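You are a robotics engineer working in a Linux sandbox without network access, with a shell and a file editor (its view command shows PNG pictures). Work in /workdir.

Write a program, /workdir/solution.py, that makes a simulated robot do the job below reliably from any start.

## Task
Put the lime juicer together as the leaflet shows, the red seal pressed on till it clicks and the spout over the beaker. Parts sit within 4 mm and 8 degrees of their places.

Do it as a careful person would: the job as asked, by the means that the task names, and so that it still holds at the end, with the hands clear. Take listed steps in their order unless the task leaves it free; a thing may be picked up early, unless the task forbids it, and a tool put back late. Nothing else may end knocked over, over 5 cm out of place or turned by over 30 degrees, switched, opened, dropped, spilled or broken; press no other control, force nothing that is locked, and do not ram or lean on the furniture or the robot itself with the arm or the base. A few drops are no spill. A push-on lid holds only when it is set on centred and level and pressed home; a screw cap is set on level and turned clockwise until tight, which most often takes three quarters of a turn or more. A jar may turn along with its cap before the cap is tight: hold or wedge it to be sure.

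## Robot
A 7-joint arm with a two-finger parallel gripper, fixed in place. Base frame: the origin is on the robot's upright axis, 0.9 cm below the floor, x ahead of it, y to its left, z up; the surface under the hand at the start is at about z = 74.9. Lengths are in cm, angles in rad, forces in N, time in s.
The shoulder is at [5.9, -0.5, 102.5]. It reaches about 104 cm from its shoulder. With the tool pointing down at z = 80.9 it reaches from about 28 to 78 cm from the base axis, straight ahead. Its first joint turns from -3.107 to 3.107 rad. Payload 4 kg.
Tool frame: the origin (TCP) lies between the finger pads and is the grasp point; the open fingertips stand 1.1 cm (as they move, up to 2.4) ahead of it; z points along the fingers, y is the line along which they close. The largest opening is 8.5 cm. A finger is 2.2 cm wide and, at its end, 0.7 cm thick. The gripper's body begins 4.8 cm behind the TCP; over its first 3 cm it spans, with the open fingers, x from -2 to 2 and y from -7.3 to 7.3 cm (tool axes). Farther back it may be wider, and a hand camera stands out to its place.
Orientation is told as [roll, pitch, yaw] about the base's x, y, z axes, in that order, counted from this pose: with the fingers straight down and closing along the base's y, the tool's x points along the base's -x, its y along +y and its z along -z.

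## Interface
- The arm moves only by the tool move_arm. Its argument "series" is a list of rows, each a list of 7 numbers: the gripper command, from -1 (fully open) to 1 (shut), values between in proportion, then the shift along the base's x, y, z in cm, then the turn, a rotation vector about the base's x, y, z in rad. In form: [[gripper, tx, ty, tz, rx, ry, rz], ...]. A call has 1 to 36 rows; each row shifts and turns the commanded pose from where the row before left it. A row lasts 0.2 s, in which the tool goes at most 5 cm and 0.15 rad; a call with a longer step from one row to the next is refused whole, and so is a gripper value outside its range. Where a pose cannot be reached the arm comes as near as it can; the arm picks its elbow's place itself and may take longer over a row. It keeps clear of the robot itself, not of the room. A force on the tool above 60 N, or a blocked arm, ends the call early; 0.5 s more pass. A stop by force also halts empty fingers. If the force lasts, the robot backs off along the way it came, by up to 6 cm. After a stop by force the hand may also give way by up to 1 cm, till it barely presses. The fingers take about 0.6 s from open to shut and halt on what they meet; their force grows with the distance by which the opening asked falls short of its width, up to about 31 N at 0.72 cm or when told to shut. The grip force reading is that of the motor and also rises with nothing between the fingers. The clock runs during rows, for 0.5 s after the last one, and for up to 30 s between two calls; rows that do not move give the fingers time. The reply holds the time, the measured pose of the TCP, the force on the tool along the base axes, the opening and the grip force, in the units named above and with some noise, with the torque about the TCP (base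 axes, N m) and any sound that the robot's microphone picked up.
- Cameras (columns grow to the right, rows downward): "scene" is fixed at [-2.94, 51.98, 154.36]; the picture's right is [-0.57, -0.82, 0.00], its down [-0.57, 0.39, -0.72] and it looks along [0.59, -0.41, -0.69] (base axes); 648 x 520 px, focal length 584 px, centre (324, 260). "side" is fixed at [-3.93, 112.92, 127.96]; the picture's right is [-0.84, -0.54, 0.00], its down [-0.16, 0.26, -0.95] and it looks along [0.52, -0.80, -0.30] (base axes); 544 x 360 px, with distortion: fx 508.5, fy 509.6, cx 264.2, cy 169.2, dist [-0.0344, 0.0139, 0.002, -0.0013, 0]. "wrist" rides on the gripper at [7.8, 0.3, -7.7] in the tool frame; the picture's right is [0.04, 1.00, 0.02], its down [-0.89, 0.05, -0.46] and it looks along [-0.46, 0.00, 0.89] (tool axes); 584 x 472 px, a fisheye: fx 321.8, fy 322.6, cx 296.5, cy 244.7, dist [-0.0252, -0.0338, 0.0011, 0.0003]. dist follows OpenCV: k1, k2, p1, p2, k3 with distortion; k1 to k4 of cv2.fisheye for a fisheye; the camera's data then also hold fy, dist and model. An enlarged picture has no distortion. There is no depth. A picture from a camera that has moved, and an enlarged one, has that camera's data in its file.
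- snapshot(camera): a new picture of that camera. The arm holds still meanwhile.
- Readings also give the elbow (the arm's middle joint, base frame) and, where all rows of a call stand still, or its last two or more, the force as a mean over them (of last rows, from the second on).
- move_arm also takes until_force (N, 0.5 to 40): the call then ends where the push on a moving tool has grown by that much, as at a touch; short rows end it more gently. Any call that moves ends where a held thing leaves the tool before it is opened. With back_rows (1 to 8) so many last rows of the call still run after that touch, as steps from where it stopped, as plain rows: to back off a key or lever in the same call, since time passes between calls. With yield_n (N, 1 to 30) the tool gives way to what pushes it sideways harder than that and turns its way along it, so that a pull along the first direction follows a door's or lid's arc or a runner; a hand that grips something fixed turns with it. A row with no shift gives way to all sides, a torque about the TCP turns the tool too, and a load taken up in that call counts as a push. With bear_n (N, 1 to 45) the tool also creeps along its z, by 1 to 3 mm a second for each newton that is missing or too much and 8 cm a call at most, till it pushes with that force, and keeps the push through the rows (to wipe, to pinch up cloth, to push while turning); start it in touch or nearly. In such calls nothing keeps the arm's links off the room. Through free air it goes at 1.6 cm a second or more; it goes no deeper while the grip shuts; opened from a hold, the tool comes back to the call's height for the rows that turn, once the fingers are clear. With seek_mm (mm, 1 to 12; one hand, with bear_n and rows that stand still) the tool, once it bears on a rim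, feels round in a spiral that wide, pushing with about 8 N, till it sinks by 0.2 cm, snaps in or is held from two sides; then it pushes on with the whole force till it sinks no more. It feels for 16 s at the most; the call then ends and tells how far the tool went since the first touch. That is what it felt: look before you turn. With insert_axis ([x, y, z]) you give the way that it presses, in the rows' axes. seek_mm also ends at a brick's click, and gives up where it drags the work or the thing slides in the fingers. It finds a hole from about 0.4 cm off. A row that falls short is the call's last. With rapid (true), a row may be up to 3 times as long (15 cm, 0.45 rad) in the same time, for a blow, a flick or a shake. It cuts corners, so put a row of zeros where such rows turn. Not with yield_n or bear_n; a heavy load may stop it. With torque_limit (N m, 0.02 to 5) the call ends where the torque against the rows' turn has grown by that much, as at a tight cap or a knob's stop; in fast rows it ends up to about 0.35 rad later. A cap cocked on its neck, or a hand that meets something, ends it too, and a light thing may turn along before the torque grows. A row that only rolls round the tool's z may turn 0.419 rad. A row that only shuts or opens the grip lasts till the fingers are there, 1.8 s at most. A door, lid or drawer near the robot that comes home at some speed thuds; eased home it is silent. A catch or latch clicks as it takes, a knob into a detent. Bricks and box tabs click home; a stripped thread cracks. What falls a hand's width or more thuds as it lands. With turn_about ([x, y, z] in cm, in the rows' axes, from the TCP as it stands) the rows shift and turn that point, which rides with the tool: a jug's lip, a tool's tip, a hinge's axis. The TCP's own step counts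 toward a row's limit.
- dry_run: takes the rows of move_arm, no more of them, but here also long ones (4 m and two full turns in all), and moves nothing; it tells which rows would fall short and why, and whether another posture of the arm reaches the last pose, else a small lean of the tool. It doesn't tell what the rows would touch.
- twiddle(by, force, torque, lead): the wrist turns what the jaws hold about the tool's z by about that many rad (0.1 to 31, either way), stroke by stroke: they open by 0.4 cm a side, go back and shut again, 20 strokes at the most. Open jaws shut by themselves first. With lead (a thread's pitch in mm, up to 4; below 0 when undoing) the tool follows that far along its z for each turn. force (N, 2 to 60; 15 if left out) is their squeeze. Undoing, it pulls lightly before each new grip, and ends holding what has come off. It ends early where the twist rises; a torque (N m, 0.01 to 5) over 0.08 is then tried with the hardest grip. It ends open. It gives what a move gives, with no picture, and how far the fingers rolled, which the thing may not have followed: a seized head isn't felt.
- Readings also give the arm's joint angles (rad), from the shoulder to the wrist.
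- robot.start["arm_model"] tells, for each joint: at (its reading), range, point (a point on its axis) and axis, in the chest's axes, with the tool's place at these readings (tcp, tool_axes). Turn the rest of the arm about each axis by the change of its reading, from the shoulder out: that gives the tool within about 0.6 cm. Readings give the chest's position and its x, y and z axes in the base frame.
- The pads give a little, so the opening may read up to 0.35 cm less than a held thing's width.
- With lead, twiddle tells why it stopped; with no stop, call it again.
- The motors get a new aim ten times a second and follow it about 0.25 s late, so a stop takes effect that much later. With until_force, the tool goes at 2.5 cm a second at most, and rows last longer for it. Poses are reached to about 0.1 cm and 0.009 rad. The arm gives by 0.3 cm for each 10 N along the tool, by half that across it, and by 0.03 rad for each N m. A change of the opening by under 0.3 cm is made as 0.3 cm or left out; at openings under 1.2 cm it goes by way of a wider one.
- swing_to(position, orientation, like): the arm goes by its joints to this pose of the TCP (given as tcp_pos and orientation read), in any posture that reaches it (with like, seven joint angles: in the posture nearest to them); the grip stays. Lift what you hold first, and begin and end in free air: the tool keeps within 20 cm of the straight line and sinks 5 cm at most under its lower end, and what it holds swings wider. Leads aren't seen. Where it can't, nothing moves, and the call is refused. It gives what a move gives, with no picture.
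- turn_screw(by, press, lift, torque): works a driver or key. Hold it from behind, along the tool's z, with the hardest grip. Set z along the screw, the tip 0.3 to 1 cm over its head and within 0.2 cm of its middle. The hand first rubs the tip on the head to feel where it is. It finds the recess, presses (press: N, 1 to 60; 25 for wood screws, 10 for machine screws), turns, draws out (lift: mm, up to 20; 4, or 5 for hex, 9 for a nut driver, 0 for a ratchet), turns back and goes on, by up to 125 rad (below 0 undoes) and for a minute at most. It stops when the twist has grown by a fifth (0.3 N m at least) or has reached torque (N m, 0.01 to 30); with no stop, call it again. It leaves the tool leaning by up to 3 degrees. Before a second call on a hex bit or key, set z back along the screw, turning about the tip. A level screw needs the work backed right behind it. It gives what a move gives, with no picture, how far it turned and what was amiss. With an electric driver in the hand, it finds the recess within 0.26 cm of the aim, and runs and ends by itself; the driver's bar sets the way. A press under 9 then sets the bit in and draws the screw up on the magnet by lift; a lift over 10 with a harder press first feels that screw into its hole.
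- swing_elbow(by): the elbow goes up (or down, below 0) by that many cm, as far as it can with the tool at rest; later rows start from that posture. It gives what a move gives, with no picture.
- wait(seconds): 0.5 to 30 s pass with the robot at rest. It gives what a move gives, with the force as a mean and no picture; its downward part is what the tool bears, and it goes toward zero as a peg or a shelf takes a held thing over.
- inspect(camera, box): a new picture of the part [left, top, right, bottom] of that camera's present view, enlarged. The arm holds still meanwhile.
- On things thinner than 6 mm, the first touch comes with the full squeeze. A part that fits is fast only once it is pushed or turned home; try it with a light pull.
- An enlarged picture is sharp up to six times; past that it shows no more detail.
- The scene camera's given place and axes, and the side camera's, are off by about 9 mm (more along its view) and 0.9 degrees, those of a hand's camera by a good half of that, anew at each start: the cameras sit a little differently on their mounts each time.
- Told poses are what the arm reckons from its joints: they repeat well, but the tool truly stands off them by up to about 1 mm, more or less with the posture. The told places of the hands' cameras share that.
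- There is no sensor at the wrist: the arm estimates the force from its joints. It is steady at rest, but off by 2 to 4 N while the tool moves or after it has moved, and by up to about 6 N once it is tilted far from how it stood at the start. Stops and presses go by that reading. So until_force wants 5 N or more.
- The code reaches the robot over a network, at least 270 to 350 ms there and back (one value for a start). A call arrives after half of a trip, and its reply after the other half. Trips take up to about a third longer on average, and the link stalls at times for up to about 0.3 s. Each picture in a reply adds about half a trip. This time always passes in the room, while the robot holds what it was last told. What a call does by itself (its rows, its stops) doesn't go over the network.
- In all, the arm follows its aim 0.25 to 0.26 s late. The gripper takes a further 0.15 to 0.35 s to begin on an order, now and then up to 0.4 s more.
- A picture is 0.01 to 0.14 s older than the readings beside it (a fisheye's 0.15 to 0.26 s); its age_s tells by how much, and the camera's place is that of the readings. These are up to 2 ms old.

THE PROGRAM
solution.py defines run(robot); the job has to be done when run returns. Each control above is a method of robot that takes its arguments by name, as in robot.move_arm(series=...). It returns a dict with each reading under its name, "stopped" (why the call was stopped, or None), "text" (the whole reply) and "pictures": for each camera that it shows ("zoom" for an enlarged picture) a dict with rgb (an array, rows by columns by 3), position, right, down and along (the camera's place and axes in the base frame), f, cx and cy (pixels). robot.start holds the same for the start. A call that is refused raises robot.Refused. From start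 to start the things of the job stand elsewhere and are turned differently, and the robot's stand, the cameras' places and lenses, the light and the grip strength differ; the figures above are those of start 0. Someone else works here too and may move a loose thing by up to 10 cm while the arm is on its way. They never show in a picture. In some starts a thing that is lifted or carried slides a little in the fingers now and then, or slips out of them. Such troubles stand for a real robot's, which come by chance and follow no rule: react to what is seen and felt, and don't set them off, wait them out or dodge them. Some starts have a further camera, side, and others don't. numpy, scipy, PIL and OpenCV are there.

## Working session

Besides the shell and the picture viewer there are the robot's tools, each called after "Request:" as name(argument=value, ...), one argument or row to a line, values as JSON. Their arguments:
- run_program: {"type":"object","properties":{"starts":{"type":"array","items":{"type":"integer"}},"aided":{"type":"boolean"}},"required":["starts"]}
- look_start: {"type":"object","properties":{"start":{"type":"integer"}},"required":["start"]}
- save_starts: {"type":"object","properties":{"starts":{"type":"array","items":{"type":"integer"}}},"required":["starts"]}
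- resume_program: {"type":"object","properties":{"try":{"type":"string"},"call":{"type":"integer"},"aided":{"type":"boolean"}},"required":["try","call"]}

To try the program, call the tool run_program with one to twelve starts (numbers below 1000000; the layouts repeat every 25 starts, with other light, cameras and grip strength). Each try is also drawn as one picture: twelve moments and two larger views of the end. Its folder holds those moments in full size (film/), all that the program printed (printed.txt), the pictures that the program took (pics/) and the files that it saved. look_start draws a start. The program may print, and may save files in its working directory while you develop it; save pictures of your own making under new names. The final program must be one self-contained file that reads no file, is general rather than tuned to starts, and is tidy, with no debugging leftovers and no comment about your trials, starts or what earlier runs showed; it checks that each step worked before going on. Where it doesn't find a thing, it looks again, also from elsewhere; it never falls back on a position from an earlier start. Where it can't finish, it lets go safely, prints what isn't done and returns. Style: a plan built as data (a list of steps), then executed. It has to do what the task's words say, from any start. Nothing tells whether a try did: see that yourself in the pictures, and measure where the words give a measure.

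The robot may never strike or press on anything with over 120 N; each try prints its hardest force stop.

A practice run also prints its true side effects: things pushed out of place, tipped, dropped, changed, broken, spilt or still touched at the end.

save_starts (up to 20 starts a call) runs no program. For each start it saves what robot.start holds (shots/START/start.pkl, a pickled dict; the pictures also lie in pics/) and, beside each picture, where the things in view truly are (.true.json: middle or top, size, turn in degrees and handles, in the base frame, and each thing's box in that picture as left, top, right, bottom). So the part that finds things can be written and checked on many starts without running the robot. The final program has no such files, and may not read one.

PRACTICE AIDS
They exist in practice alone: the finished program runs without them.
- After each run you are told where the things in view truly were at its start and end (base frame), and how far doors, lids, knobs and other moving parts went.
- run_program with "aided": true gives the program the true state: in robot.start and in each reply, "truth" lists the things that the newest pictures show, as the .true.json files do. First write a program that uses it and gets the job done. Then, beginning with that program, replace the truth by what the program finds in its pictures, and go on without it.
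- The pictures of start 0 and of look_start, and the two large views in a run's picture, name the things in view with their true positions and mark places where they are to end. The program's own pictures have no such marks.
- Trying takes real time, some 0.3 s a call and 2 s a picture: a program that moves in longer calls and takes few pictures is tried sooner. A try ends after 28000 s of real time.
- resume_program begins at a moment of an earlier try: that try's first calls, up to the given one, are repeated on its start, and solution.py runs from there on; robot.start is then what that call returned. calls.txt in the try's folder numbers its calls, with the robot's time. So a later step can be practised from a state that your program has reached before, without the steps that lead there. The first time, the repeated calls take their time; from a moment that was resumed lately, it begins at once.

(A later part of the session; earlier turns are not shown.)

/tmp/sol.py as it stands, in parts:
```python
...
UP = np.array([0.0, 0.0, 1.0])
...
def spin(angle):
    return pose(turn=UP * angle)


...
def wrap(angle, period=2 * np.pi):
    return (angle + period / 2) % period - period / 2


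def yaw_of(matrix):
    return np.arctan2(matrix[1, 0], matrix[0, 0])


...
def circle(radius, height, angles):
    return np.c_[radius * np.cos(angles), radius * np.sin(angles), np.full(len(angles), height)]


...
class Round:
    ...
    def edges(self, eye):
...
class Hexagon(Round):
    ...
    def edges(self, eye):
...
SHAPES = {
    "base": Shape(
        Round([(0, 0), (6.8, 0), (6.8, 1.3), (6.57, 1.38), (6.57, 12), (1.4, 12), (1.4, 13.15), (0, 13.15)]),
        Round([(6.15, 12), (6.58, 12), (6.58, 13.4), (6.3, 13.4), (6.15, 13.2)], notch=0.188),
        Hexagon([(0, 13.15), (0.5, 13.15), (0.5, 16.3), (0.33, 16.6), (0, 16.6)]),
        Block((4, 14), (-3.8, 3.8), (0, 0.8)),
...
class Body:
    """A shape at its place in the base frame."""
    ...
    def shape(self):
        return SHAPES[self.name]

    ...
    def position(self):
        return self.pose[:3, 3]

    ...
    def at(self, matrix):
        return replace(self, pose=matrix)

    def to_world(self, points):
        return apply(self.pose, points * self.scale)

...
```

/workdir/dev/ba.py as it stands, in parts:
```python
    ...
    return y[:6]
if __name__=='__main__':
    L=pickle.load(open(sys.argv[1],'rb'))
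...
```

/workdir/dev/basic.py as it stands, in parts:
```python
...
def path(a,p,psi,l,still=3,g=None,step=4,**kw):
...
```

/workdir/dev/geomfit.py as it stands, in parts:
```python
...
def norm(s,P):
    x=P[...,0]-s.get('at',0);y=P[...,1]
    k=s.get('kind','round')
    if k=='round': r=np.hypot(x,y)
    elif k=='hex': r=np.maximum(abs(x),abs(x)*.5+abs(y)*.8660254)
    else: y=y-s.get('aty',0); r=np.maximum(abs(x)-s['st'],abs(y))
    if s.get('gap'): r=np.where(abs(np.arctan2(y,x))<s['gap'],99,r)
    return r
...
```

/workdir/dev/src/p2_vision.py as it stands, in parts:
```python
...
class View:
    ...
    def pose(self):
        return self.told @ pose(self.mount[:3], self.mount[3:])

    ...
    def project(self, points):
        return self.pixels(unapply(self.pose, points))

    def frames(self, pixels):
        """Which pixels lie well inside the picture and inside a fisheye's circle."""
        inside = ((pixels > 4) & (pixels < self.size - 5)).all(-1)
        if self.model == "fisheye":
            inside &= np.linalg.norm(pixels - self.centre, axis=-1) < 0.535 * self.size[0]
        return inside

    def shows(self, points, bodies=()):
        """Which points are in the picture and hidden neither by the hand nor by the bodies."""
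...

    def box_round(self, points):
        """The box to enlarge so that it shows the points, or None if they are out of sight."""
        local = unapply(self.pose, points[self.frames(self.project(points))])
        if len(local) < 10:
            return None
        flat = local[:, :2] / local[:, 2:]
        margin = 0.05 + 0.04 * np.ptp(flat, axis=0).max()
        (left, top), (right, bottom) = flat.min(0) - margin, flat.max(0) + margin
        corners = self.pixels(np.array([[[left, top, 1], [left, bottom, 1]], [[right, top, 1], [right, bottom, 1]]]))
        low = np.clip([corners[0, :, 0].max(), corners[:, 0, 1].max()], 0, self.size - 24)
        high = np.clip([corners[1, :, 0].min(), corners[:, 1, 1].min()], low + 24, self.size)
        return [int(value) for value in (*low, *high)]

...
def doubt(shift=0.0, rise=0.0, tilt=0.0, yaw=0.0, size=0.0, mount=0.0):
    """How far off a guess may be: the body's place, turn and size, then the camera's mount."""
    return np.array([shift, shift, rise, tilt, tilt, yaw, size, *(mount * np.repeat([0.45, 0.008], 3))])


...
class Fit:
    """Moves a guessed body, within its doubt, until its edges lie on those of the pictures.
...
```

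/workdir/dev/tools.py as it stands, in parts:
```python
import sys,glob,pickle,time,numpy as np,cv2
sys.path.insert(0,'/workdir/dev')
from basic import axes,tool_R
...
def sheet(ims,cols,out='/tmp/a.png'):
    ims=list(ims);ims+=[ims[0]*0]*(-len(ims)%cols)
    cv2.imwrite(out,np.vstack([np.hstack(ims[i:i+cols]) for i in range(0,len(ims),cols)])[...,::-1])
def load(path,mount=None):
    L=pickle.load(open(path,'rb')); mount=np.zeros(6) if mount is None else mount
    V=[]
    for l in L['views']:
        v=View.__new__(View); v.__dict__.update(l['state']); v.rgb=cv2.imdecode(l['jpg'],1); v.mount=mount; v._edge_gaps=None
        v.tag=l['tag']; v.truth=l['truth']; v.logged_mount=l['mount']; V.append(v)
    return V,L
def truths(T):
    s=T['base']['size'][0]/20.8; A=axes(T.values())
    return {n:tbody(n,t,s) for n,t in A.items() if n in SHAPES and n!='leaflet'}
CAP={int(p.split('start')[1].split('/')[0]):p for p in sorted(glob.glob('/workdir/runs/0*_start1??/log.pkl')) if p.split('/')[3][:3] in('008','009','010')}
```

View /tmp/a.png

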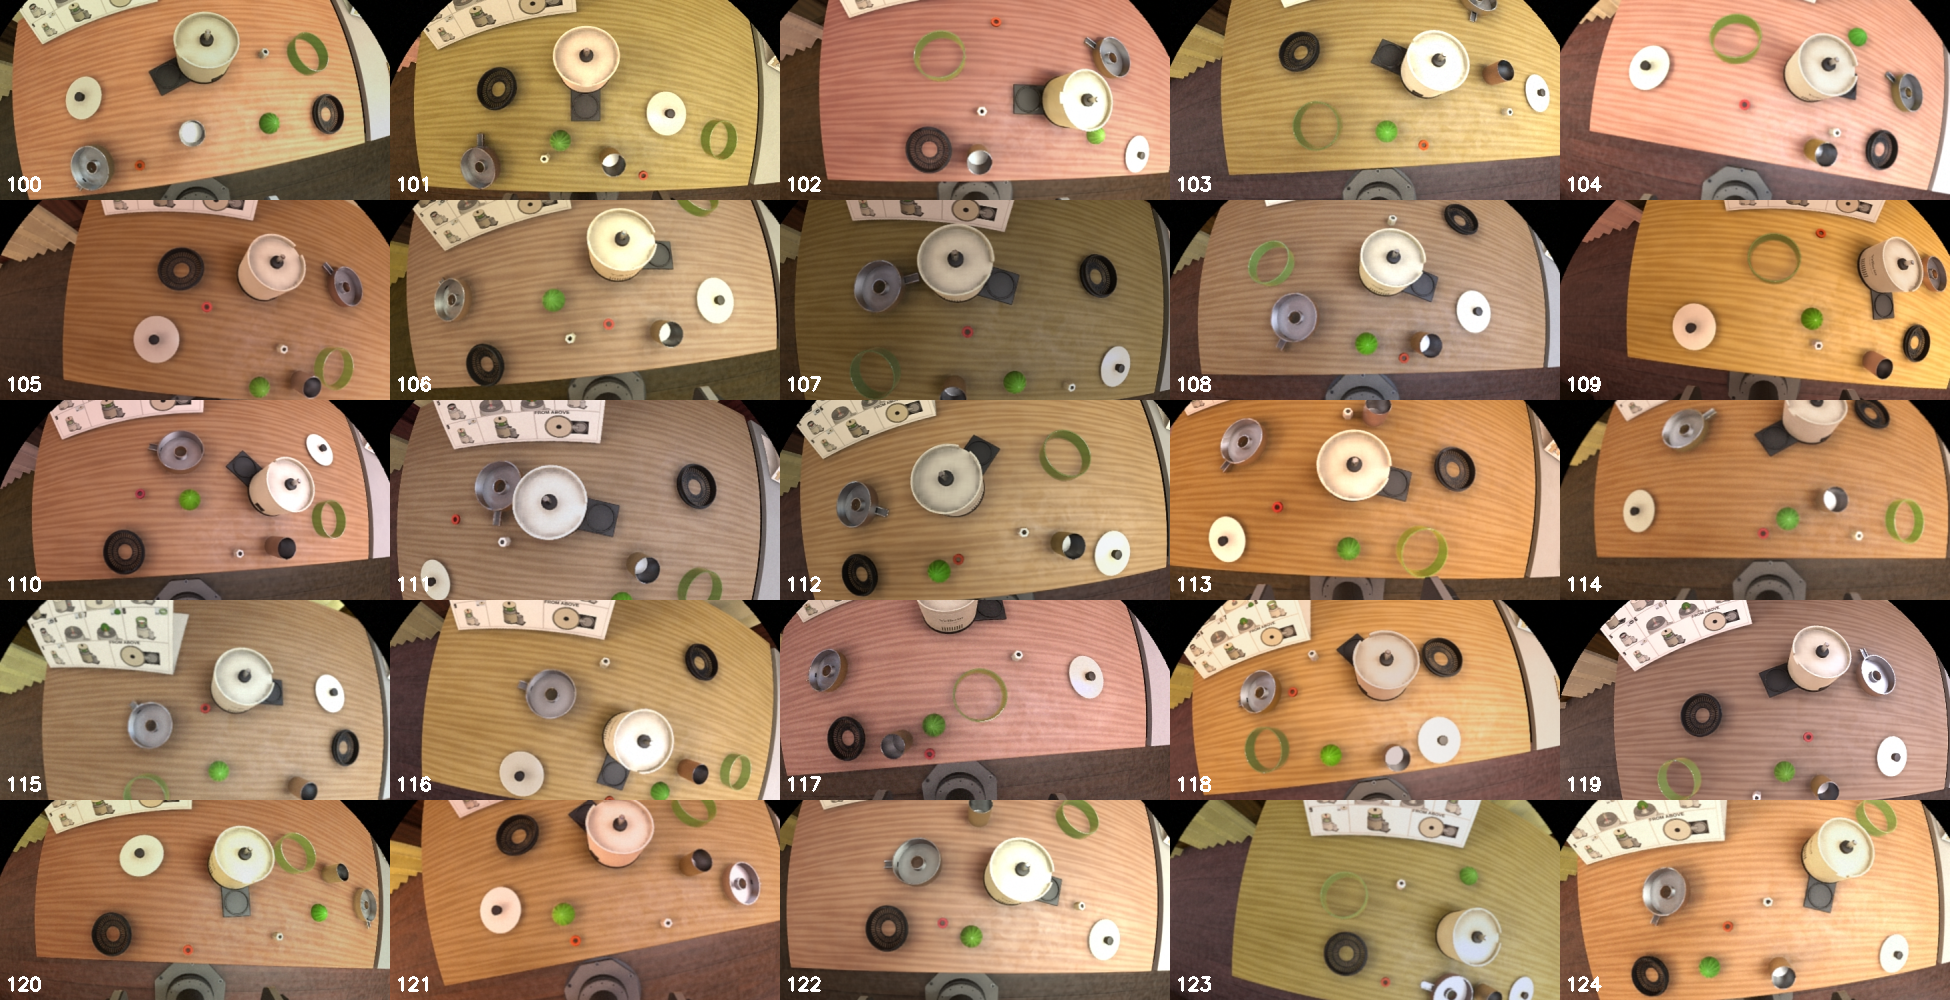

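```bash
cd /workdir && cat > dev/src/p3_search.py <<'EOF'


# ---------------------------------------------------------------- finding things on the table

# What marks each thing from above: (cue, height, inner radius, outer radius).
MARKS = {
    "base": [("edge", 13.4, 6.0, 6.8), ("dark", 13.15, 0.4, 1.1), ("pale", 12, 2.5, 5.0)],
    "beaker": [("edge", 8.5, 2.5, 3.0), ("edge", 8.5, 2.5, 3.0), ("grey", 8.5, 0, 2.3), ("edge", 0.1, 2.55, 3.05)],
    "bowl": [("edge", 4.17, 5.6, 6.1), ("edge", 2.58, 1.4, 1.9), ("grey", 4.17, 2.5, 5.2)],
    "lid": [("edge", 0.9, 5.85, 6.35), ("dark", 3.4, 0, 1.0), ("pale", 1, 3.0, 5.6)],
    "sieve": [("edge", 2, 5.7, 6.2), ("edge", 0.2, 1.85, 2.35), ("dark", 2, 3.8, 5.6)],
    "guard": [("edge", 4.93, 5.6, 6.1), ("edge", 0.1, 5.6, 6.1), ("green", 2.5, 5.65, 6.05)],
    "cone": [("green", 1.5, 0, 2.3), ("green", 1.5, 1.5, 2.4), ("edge", 1.0, 2.6, 3.1)],
    "coupling": [("edge", 3.1, 0.35, 0.8), ("edge", 3.0, 0.85, 1.35), ("pale", 3.1, 0.65, 1.0), ("pale", 1.2, 0, 0.9)],
    "seal": [("red", 0.7, 0.7, 1.2), ("red", 0.7, 0.7, 1.2), ("edge", 0.5, 1.1, 1.6)],
}
# Where the base's tray and the bowl's spout stand out: (from radius, to radius, height).
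NOSES = {"base": (7.8, 13.3, 0.8), "bowl": (6.6, 9.0, 0.9)}
GRID = 0.25
AREA = np.stack(np.meshgrid(np.arange(20, 108, 1.0), np.arange(-76, 60, 1.0), [0.0], indexing="ij"), -1)[:, :, 0]


def sample(image, pixels):
    return cv2.remap(image, pixels.astype(np.float32), None, cv2.INTER_LINEAR)


def finer(image):
    return cv2.resize(image.astype(np.float32), None, fx=1 / GRID, fy=1 / GRID)


def colour_cues(rgb, wood):
    """How red, green, dark, pale and grey each pixel is (0 to 1), judged against the table's colour."""
    own = np.log(rgb.astype(np.float32) + 8)
    red, green, blue = np.moveaxis(own - np.log(wood + 8, dtype=np.float32), -1, 0)
    cues = {"red": np.minimum(red - green, 2 * (red - blue) + 0.2) / 0.25 - 0.2,
            "green": np.minimum((green - red) / 0.12 - 0.2, (own[..., 1] - own[..., 2]) / 0.2 - 1),
            "dark": -(red + green) / 0.7 - 0.3,
            "pale": np.minimum(blue / 0.2 - 0.3, green / 0.15 + 1.5),
            "grey": (blue - red) / 0.15 - 0.4}
    return {name: np.clip(cue, 0, 1) for name, cue in cues.items()}


def ring_edges(image, kernel, angles):
    """How well the picture's edges run along the ring `kernel`, for each place of its centre."""
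    dx, dy = (cv2.Sobel(image, cv2.CV_32F, *order, scale=1 / 8) for order in ((1, 0), (0, 1)))
    straight, skew = (dx ** 2 - dy ** 2).sum(2), (2 * dx * dy).sum(2)
    energy = np.hypot(straight, skew) + 6.0 ** 2
    return (cv2.filter2D(straight / energy, -1, kernel * np.cos(2 * angles))
            + cv2.filter2D(skew / energy, -1, kernel * np.sin(2 * angles)))


def peaks(scores, places, apart, count):
    """The best scores whose places lie well apart, each with its place."""
    scores = scores.copy()
    for _ in range(count):
        best = np.unravel_index(scores.argmax(), scores.shape)
        yield scores[best], places[best]
        scores[np.linalg.norm(places - places[best], axis=-1) < apart] = -1


class Survey:
    """Wide pictures of the table, and the likeliest places of things in them."""

    def __init__(self, views, room):
        self.views, self.room, self.cues = views, room, []
        middle = AREA[20:62, 36:106].reshape(-1, 3) + UP * room.table
        for view in views:
            pixels = view.project(middle[view.shows(middle)])
            wood = np.median(sample(view.rgb, pixels[None]) if len(pixels) > 200 else view.rgb, (0, 1))
            self.cues.append(colour_cues(view.rgb, wood))

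    def _chances(self, name, others, slack):
        """For each place on the table, how much it looks like the thing."""
        total = weight = 0
        for view, cues in zip(self.views, self.cues):
            score = shown = 0
            for cue, *sizes in MARKS[name]:
                height, inner, outer = np.multiply(sizes, self.room.scale)
                plane = AREA + UP * (self.room.table + height)
                pixels = finer(view.project(plane))
                x, y = np.meshgrid(*[np.arange(-(outer // GRID), outer // GRID + 1) * GRID] * 2)
                kernel = (np.hypot(x, y) >= inner) & (np.hypot(x, y) <= outer)
                kernel = kernel / kernel.sum()
                score += (ring_edges(sample(view.rgb, pixels), kernel, np.arctan2(y, x)) if cue == "edge"
                          else cv2.filter2D(sample(cues[cue], pixels), -1, kernel)) / len(MARKS[name])
                shown += cv2.filter2D(finer(view.shows(plane)), -1, kernel) / len(MARKS[name])
            shown = shown ** 3 * (1 - sample(view.cover(others), pixels))
            total += shown * cv2.dilate(score, np.ones([2 * round(slack / GRID) + 1] * 2))
            weight += shown
        return cv2.GaussianBlur(total / (weight + 0.35), (0, 0), slack / GRID)

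    def _yaws(self, body):
        """The likeliest directions of a tray or spout."""
        if body.name not in NOSES:
            return np.arange(0, body.shape.repeat + 0.01, 0.36)
        inner, outer, height = NOSES[body.name]
        angles = np.arange(0, 2 * np.pi, 0.04)
        points = body.to_world(np.array([circle(radius, height, angles) for radius in np.linspace(inner, outer, 5)]))
        shown = np.array([view.shows(points) * (1 - sample(view.cover([body], trunk=True), view.project(points)))
                          for view in self.views])
        grey = [sample(cues["grey"], view.project(points)) for view, cues in zip(self.views, self.cues)]
        scores = (((shown * grey).sum(0) + 0.05) / (shown.sum(0) + 0.1)).mean(0)
        scores = gaussian_filter1d(scores, 5 if body.name == "base" else 1.5, mode="wrap")
        return [np.arctan2(y, x) for _, (x, y, _) in peaks(scores, circle(1, 0, angles), 0.4, 3)]

    def find(self, name, others, spread):
        """The thing, standing on the table where the pictures bear it out best, and how sure that is."""
        chances = self._chances(name, others, max(spread[0], GRID))
        places = finer(AREA) + UP * self.room.table
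        found = [(0.0, None)]
        for chance, place in peaks(chances, places, 3.0, 4):
            if chance > max(0.25, found[-1][0]):
                guess = Body(name, pose(place), self.room.scale)
                fit = max((Fit(guess.at(guess.pose @ spin(yaw)), self.views, spread, others)
                           for yaw in self._yaws(guess)), key=lambda fit: fit.match)
                found.append(max(found[-1], ((chance + fit.match) / 2, fit.body), key=lambda pair: pair[0]))
        return found[-1]

    def find_leaflet(self):
        """The leaflet is the large pale card at the table's far side."""
        card = SHAPES["leaflet"].solids[0]
        rim = [(side, rise, side * 0.08, 0) for side in (1, -1) for rise in (0.1, 0.3, 0.5)]
        rim += [(side, 0, 0, -0.05) for side in np.linspace(-0.9, 0.9, 7)]
        inside, outside = ((np.array(rim)[:, :2] + way * np.array(rim)[:, 2:]) @ [card.across, card.slope]
                           for way in (-1, 1))
        x, y, yaw = (grid.ravel() for grid in np.mgrid[58:104:1.0, -40:60:2.0, -0.42:0.43:0.06])
        places = np.c_[x, y, np.full(len(x), self.room.table)]
        turns = Rotation.from_rotvec(yaw[:, None] * UP).as_matrix()
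        total = weight = 0
        for view, cues in zip(self.views, self.cues):
            pixels = [view.project(points @ turns.transpose(0, 2, 1) + places[:, None]).astype(int)
                      for points in (inside, outside)]
            shown = view.frames(pixels[0]) & view.frames(pixels[1])
            pale = [cues["pale"][spots[..., 1] * shown, spots[..., 0] * shown] for spots in pixels]
            total, weight = total + pale[0] - pale[1], weight + shown
        scores = (total / (weight + 0.7)).mean(1)
        best = scores.argmax()
        guess = Body("leaflet", pose(places[best], UP * yaw[best]), 1.0)
        return scores[best], Fit(guess, self.views, doubt(shift=0.8, yaw=0.04, size=0.03)).body
EOF
python - <<'EOF'
import re
p='/workdir/dev/src/p2_vision.py'; s=open(p).read()
s=s.replace('''    def box_round(self, points):''','''    def cover(self, bodies, trunk=False):
        """A mask of the pixels that the bodies, or only their round trunks, take up."""
        mask = np.zeros(self.rgb.shape[:2], np.float32)
        for body in bodies:
            for solid in body.shape.solids[:1 if trunk else None]:
                pixels = self.project(body.to_world(np.concatenate(list(solid.edges(UP * 99)))[:, 0]))
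                if solid.opaque and self.frames(pixels).any():
                    cv2.fillConvexPoly(mask, cv2.convexHull(np.clip(pixels, -2000, 2000).astype(np.int32)), 1)
        return mask

    def box_round(self, points):''')
open(p,'w').write(s)
EOF
cat > dev/t_detect.py <<'EOF'
import sys; sys.path.insert(0,'/workdir/dev')
from tools import *
from types import SimpleNamespace as NS
cv2.setNumThreads(1)
def one(s):
    mount=np.zeros(6); V,L=load(CAP[s],mount); B=truths(V[4].truth); room=NS(table=74.,scale=.97); t0=time.time()
    S=Survey(V[:5],room); q,b=S.find('base',[],doubt(1.0,.7,0,.15,.03,.5)); out='%d base %.2f %s yaw %.0f'%(s,q,(b.position-B['base'].position).round(1),np.degrees(wrap(yaw_of(b.pose)-yaw_of(B['base'].pose))))
    C=V[5:]; tb=B['base']
    if s in(106,118): C=V[7:]; tb=truths(V[-1].truth)['base']; b=tb
    f=Fit(b,C,doubt(.5,.6,0,.05,.03,1)); mount+=f.mount_change
    f=Fit(f.body,C,doubt(.1,.1,0,.01,.005,.2)); mount+=f.mount_change
    room.table,room.scale=f.body.position[2],f.body.scale
    out+=' | cal m %.2f %s ds %.3f t %.0f\n   '%(f.match,(f.body.position-tb.position).round(2),f.body.scale-tb.scale,time.time()-t0)
    q,l=S.find_leaflet(); t=L['truth'].get('leaflet')
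    out+=' leaf %.2f %s s%.2f'%(q,l.position[:2].round(0),l.scale)+(' %s %.0f'%((l.to_world(np.array([9.8,0,0]))-t['centre'])[:2].round(1),np.degrees(yaw_of(l.pose))-t['yaw']-90) if t else '')
    R={'leaflet':l}
    for n in MARKS:
        q,b=S.find(n,list(R.values()),doubt(.3,yaw=.15*bool(SHAPES[n].repeat)))
        if b is None: out+=' %s NONE!!'%n; continue
        R[n]=b; e=np.linalg.norm((b.position-B[n].position)[:2]); r=SHAPES[n].repeat
        out+=' %s %.2f/%.1f'%(n[:4],q,e)+('/%.0f'%np.degrees(wrap(yaw_of(b.pose)-yaw_of(B[n].pose),r)) if r else '')+('!!' if e>.6 else '')
    pickle.dump((mount,room,R),open('/tmp/det%d.pkl'%s,'wb'))
    return out+' t %.0f'%(time.time()-t0)
if __name__=='__main__':
    from multiprocessing import Pool
    for o in Pool(2).imap(one,[int(a) for a in sys.argv[1:]] or sorted(CAP)): print(o,flush=True)
EOF
OMP_NUM_THREADS=1 OPENBLAS_NUM_THREADS=1 python dev/t_detect.py 100 101 102 103
```

```text
100 base 0.75 [ 0.4  0.1 -0.8] yaw -1 | cal m 0.72 [-0.08  0.08 -0.03] ds -0.002 t 7
    leaf 0.73 [88. 27.] s0.96 [0.2 0.7] 0 base 0.77/0.1/-1 beak 0.73/0.1 bowl 0.73/0.1/0 lid 0.90/0.1 siev 0.82/0.1 guar 0.80/0.1 cone 0.83/0.1/0 coup 0.72/0.1/-0 seal 0.86/0.0 t 19
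101 base 0.72 [ 0.1  0.1 -0.1] yaw -0 | cal m 0.71 [-0.13 -0.02  0.09] ds -0.005 t 7
    leaf 0.71 [79. 24.] s1.01 [-0.3  0.1] -0 base 0.75/0.1/-0 beak 0.69/0.1 bowl 0.72/0.1/0 lid 0.90/0.1 siev 0.80/0.2 guar 0.65/0.0 cone 0.78/0.0/0 coup 0.75/0.1/-0 seal 0.82/0.1 t 18
102 base 0.66 [-0.   0.1 -0. ] yaw 0 | cal m 0.71 [-0.    0.11 -0.03] ds -0.003 t 6
    leaf 0.69 [84. 10.] s1.05 base 0.67/0.1/1 beak 0.68/0.2 bowl 0.72/0.3/-3 lid 0.69/0.2 siev 0.79/0.2 guar 0.70/0.1 cone 0.76/0.2/2 coup 0.73/0.1/12 seal 0.80/0.1 t 17
103 base 0.71 [-0.2  0.   0.6] yaw 0 | cal m 0.68 [-0.03  0.03  0.05] ds 0.001 t 7
    leaf 0.71 [89.  8.] s0.92 [0.1 0. ] -0 base 0.73/0.0/0 beak 0.74/0.1 bowl 0.69/0.1/1 lid 0.83/0.1 siev 0.81/0.1 guar 0.64/0.1 cone 0.80/0.0/1 coup 0.75/0.0/1 seal 0.84/0.1 t 18
```

```bash
cd /workdir && OMP_NUM_THREADS=1 OPENBLAS_NUM_THREADS=1 python dev/t_detect.py $(seq 104 124)
```

```text
104 base 0.72 [ 0.1 -0.   0.3] yaw 0 | cal m 0.73 [-0.03  0.06  0.09] ds -0.005 t 7
    leaf 0.73 [90.  4.] s0.94 [0.1 0.1] -0 base 0.73/0.1/0 beak 0.72/0.2 bowl 0.73/0.5/1 lid 0.88/0.0 siev 0.77/0.2 guar 0.74/0.2 cone 0.82/0.1/-2 coup 0.70/0.2/-4 seal 0.81/0.0 t 19
105 base 0.71 [ 0.1 -0.3 -0.1] yaw -0 | cal m 0.71 [ 0.08 -0.08 -0.01] ds -0.000 t 7
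    leaf 0.74 [86.  8.] s0.99 [0.2 0.5] 0 base 0.74/0.1/-0 beak 0.63/0.1 bowl 0.71/0.1/-1 lid 0.91/0.1 siev 0.79/0.1 guar 0.65/0.1 cone 0.76/0.1/-2 coup 0.77/0.1/-2 seal 0.79/0.1 t 19
106 base 0.68 [ 0.1 -0.2 -0. ] yaw 0 | cal m 0.77 [0.05 0.05 0.03] ds -0.002 t 5
    leaf 0.55 [78. 25.] s0.92 [0.3 0.5] 0 base 0.72/0.1/0 beak 0.73/0.1 bowl 0.62/0.2/2 lid 0.83/0.2 siev 0.72/0.1 guar 0.65/0.3 cone 0.77/0.1/1 coup 0.68/0.1/3 seal 0.84/0.2 t 18
107 base 0.68 [-0.  -0.   0.6] yaw -0 | cal m 0.73 [ 0.08 -0.08  0.05] ds -0.005 t 7
    leaf 0.68 [77.  9.] s0.93 [0.2 0.4] 0 base 0.70/0.1/-0 beak 0.57/0.1 bowl 0.71/0.0/1 lid 0.79/0.1 siev 0.78/0.1 guar 0.48/0.1 cone 0.72/0.1/-1 coup 0.73/0.1/9 seal 0.82/0.1 t 19
108 base 0.71 [ 0.1 -0.1 -0. ] yaw -0 | cal m 0.75 [-0.01  0.05 -0.04] ds -0.003 t 7
    leaf 0.80 [90.  4.] s1.02 [0.1 0.1] 1 base 0.75/0.1/-0 beak 0.74/0.3 bowl 0.71/0.1/-1 lid 0.84/0.1 siev 0.81/0.2 guar 0.64/0.3 cone 0.80/0.1/-1 coup 0.75/0.2/1 seal 0.78/0.2 t 19
109 base 0.76 [0.1 0.1 0.2] yaw 0 | cal m 0.76 [-0.01  0.05 -0.01] ds -0.004 t 6
    leaf 0.76 [ 79. -10.] s0.97 [0.2 0.1] -0 base 0.76/0.1/1 beak 0.73/0.1 bowl 0.74/0.3/1 lid 0.90/0.1 siev 0.79/0.3 guar 0.68/0.0 cone 0.80/0.2/-1 coup 0.73/0.2/0 seal 0.83/0.1 t 18
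110 base 0.73 [0.1 0.  0.1] yaw -0 | cal m 0.68 [0.   0.03 0.01] ds -0.001 t 7
    leaf 0.70 [86. 17.] s1.02 base 0.75/0.1/-0 beak 0.77/0.1 bowl 0.72/0.1/1 lid 0.87/0.1 siev 0.80/0.1 guar 0.78/0.1 cone 0.80/0.0/-0 coup 0.71/0.1/9 seal 0.81/0.0 t 19
111 base 0.72 [-0.4  0.2  0.8] yaw 0 | cal m 0.75 [-0.04  0.07  0.01] ds -0.003 t 6
    leaf 0.75 [75. 16.] s0.93 [-0.1  0.6] -0 base 0.74/0.1/0 beak 0.71/0.1 bowl 0.71/0.0/0 lid 0.88/0.2 siev 0.81/0.1 guar 0.64/0.1 cone 0.80/0.1/-0 coup 0.80/0.1/-3 seal 0.85/0.1 t 18
112 base 0.73 [-0.1  0.1  0.4] yaw 0 | cal m 0.70 [ 0.05  0.03 -0.04] ds -0.003 t 7
    leaf 0.64 [81. 32.] s0.92 [0.3 1.1] -0 base 0.73/0.2/0 beak 0.74/0.2 bowl 0.69/0.2/-0 lid 0.82/0.3 siev 0.72/0.1 guar 0.68/0.2 cone 0.79/0.1/-0 coup 0.66/0.2/-7 seal 0.83/0.2 t 18
113 base 0.71 [ 0.4 -0.1 -0.6] yaw 1 | cal m 0.74 [-0.07 -0.05  0.06] ds -0.006 t 6
    leaf 0.60 [84. 25.] s1.01 [-0.2 -0.2] 0 base 0.71/0.2/1 beak 0.65/0.1 bowl 0.71/0.1/-1 lid 0.85/0.0 siev 0.80/0.1 guar 0.66/0.1 cone 0.73/0.1/-1 coup 0.77/0.1/8 seal 0.84/0.1 t 17
114 base 0.67 [ 0.3  0.2 -0.2] yaw -0 | cal m 0.66 [0.04 0.07 0.05] ds -0.003 t 6
    leaf 0.62 [88. 28.] s0.91 [0.1 0.7] 0 base 0.69/0.1/-0 beak 0.65/0.2 bowl 0.66/0.2/1 lid 0.88/0.0 siev 0.75/0.2 guar 0.64/0.1 cone 0.75/0.1/0 coup 0.76/0.1/-3 seal 0.77/0.1 t 18
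115 base 0.70 [ 0.2 -0.  -0.5] yaw 0 | cal m 0.69 [-0.02  0.02  0.03] ds -0.001 t 7
    leaf 0.78 [72. 30.] s1.02 [0.2 0.5] 0 base 0.72/0.0/0 beak 0.68/0.1 bowl 0.68/0.0/-2 lid 0.87/0.1 siev 0.79/0.1 guar 0.57/0.0 cone 0.77/0.0/-3 coup 0.65/0.0/9 seal 0.76/0.1 t 18
116 base 0.72 [-0.1 -0.1  0.3] yaw -0 | cal m 0.71 [-0.08 -0.03  0.02] ds -0.001 t 6
    leaf 0.81 [77. 13.] s0.96 [0.1 0.4] 0 base 0.75/0.1/0 beak 0.73/0.1 bowl 0.72/0.1/-1 lid 0.90/0.1 siev 0.82/0.0 guar 0.72/0.1 cone 0.83/0.1/-1 coup 0.77/0.0/2 seal 0.81/0.1 t 17
117 base 0.71 [ 0.1  0.2 -0.1] yaw 0 | cal m 0.73 [-0.01  0.07  0.04] ds -0.000 t 6
    leaf 0.46 [85. 34.] s0.98 [0.8 2.2] -1 base 0.72/0.0/1 beak 0.68/0.3 bowl 0.70/0.1/1 lid 0.84/0.1 siev 0.76/0.2 guar 0.63/0.1 cone 0.77/0.3/0 coup 0.71/0.1/12 seal 0.83/0.3 t 18
118 base 0.74 [ 0.4  0.  -0.1] yaw -0 | cal m 0.63 [0.08 0.   0.18] ds -0.009 t 6
    leaf 0.75 [81. 36.] s1.02 base 0.74/0.2/-0 beak 0.70/0.2 bowl 0.70/0.2/-1 lid 0.80/0.1 siev 0.76/0.0 guar 0.61/0.1 cone 0.80/0.1/-1 coup 0.74/0.2/2 seal 0.80/0.1 t 18
119 base 0.73 [ 0.4 -0.2 -0.4] yaw -0 | cal m 0.76 [ 0.03  0.01 -0.01] ds -0.001 t 7
    leaf 0.70 [81. 23.] s0.93 [0.2 0.8] 0 base 0.75/0.1/-0 beak 0.64/0.1 bowl 0.71/0.1/-2 lid 0.78/0.1 siev 0.81/0.1 guar 0.63/0.1 cone 0.79/0.1/-1 coup 0.75/0.2/5 seal 0.83/0.1 t 19
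120 base 0.71 [ 0.2 -0.  -0.6] yaw -0 | cal m 0.75 [ 0.06 -0.02  0.02] ds 0.000 t 7
    leaf 0.74 [80. 21.] s0.97 [0.2 0.5] -0 base 0.75/0.1/-0 beak 0.71/0.1 bowl 0.71/0.3/1 lid 0.90/0.0 siev 0.77/0.2 guar 0.63/0.2 cone 0.82/0.1/0 coup 0.74/0.0/5 seal 0.79/0.1 t 18
121 base 0.67 [ 0.2 -0.4 -0.4] yaw -0 | cal m 0.67 [-0.04 -0.05  0.07] ds 0.000 t 7
    leaf 0.77 [88. 17.] s0.99 [0.1 0.4] 0 base 0.71/0.0/-0 beak 0.72/0.0 bowl 0.66/0.4/-14 lid 0.88/0.1 siev 0.78/0.1 guar 0.63/0.2 cone 0.77/0.1/1 coup 0.74/0.1/2 seal 0.83/0.1 t 19
122 base 0.73 [ 0.2  0.  -0.3] yaw 1 | cal m 0.75 [-0.07  0.04  0.02] ds -0.006 t 7
    leaf 0.70 [85. 21.] s1.02 base 0.75/0.1/1 beak 0.69/0.1 bowl 0.72/0.0/-0 lid 0.78/0.1 siev 0.80/0.1 guar 0.73/0.2 cone 0.81/0.0/1 coup 0.71/0.0/-3 seal 0.84/0.1 t 19
123 base 0.65 [ 0.1 -0.3 -0.1] yaw -0 | cal m 0.69 [-0.01 -0.1   0.02] ds -0.003 t 6
    leaf 0.82 [78. -3.] s0.92 [-0.7 -1.6] 0 base 0.70/0.1/0 beak 0.66/0.0 bowl 0.69/0.1/1 lid 0.80/0.2 siev 0.75/0.1 guar 0.49/0.0 cone 0.77/0.2/2 coup 0.79/0.1/-8 seal 0.77/0.0 t 17
124 base 0.74 [-0.2  0.1  0.6] yaw 0 | cal m 0.74 [ 0.05 -0.02  0.06] ds -0.001 t 7
    leaf 0.71 [71. 28.] s1.05 [0.3 0.3] -0 base 0.75/0.1/0 beak 0.68/0.2 bowl 0.73/0.0/-0 lid 0.83/0.1 siev 0.77/0.1 guar 0.68/0.1 cone 0.82/0.1/-1 coup 0.75/0.1/-3 seal 0.82/0.0 t 18
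```

```bash
cd /workdir && cat > /tmp/t.py <<'EOF'
import sys; sys.path.insert(0,'/workdir/dev')
from tools import *
from types import SimpleNamespace as NS
ims=[]
for s,p in sorted(CAP.items()):
    mount,room,R=pickle.load(open('/tmp/det%d.pkl'%s,'rb'))
    V,L=load(p,mount); l=R['leaflet']; c=l.shape.solids[0]
    u,w=np.meshgrid(np.linspace(1,-1,380),np.linspace(.9,0,260))
    P=l.to_world(u[...,None]*c.across+w[...,None]*c.slope)
    v=max(V[:5],key=lambda v:v.shows(P[::10,::10]).mean()+.001*np.ptp(v.project(P[-1])[:,0]))
    im=sample(v.rgb,v.project(P)); cv2.putText(im,str(s),(5,250),0,.6,(255,0,0),2); ims.append(im)
sheet(ims,5)
EOF
python /tmp/t.py
```

```text
(no output)
```

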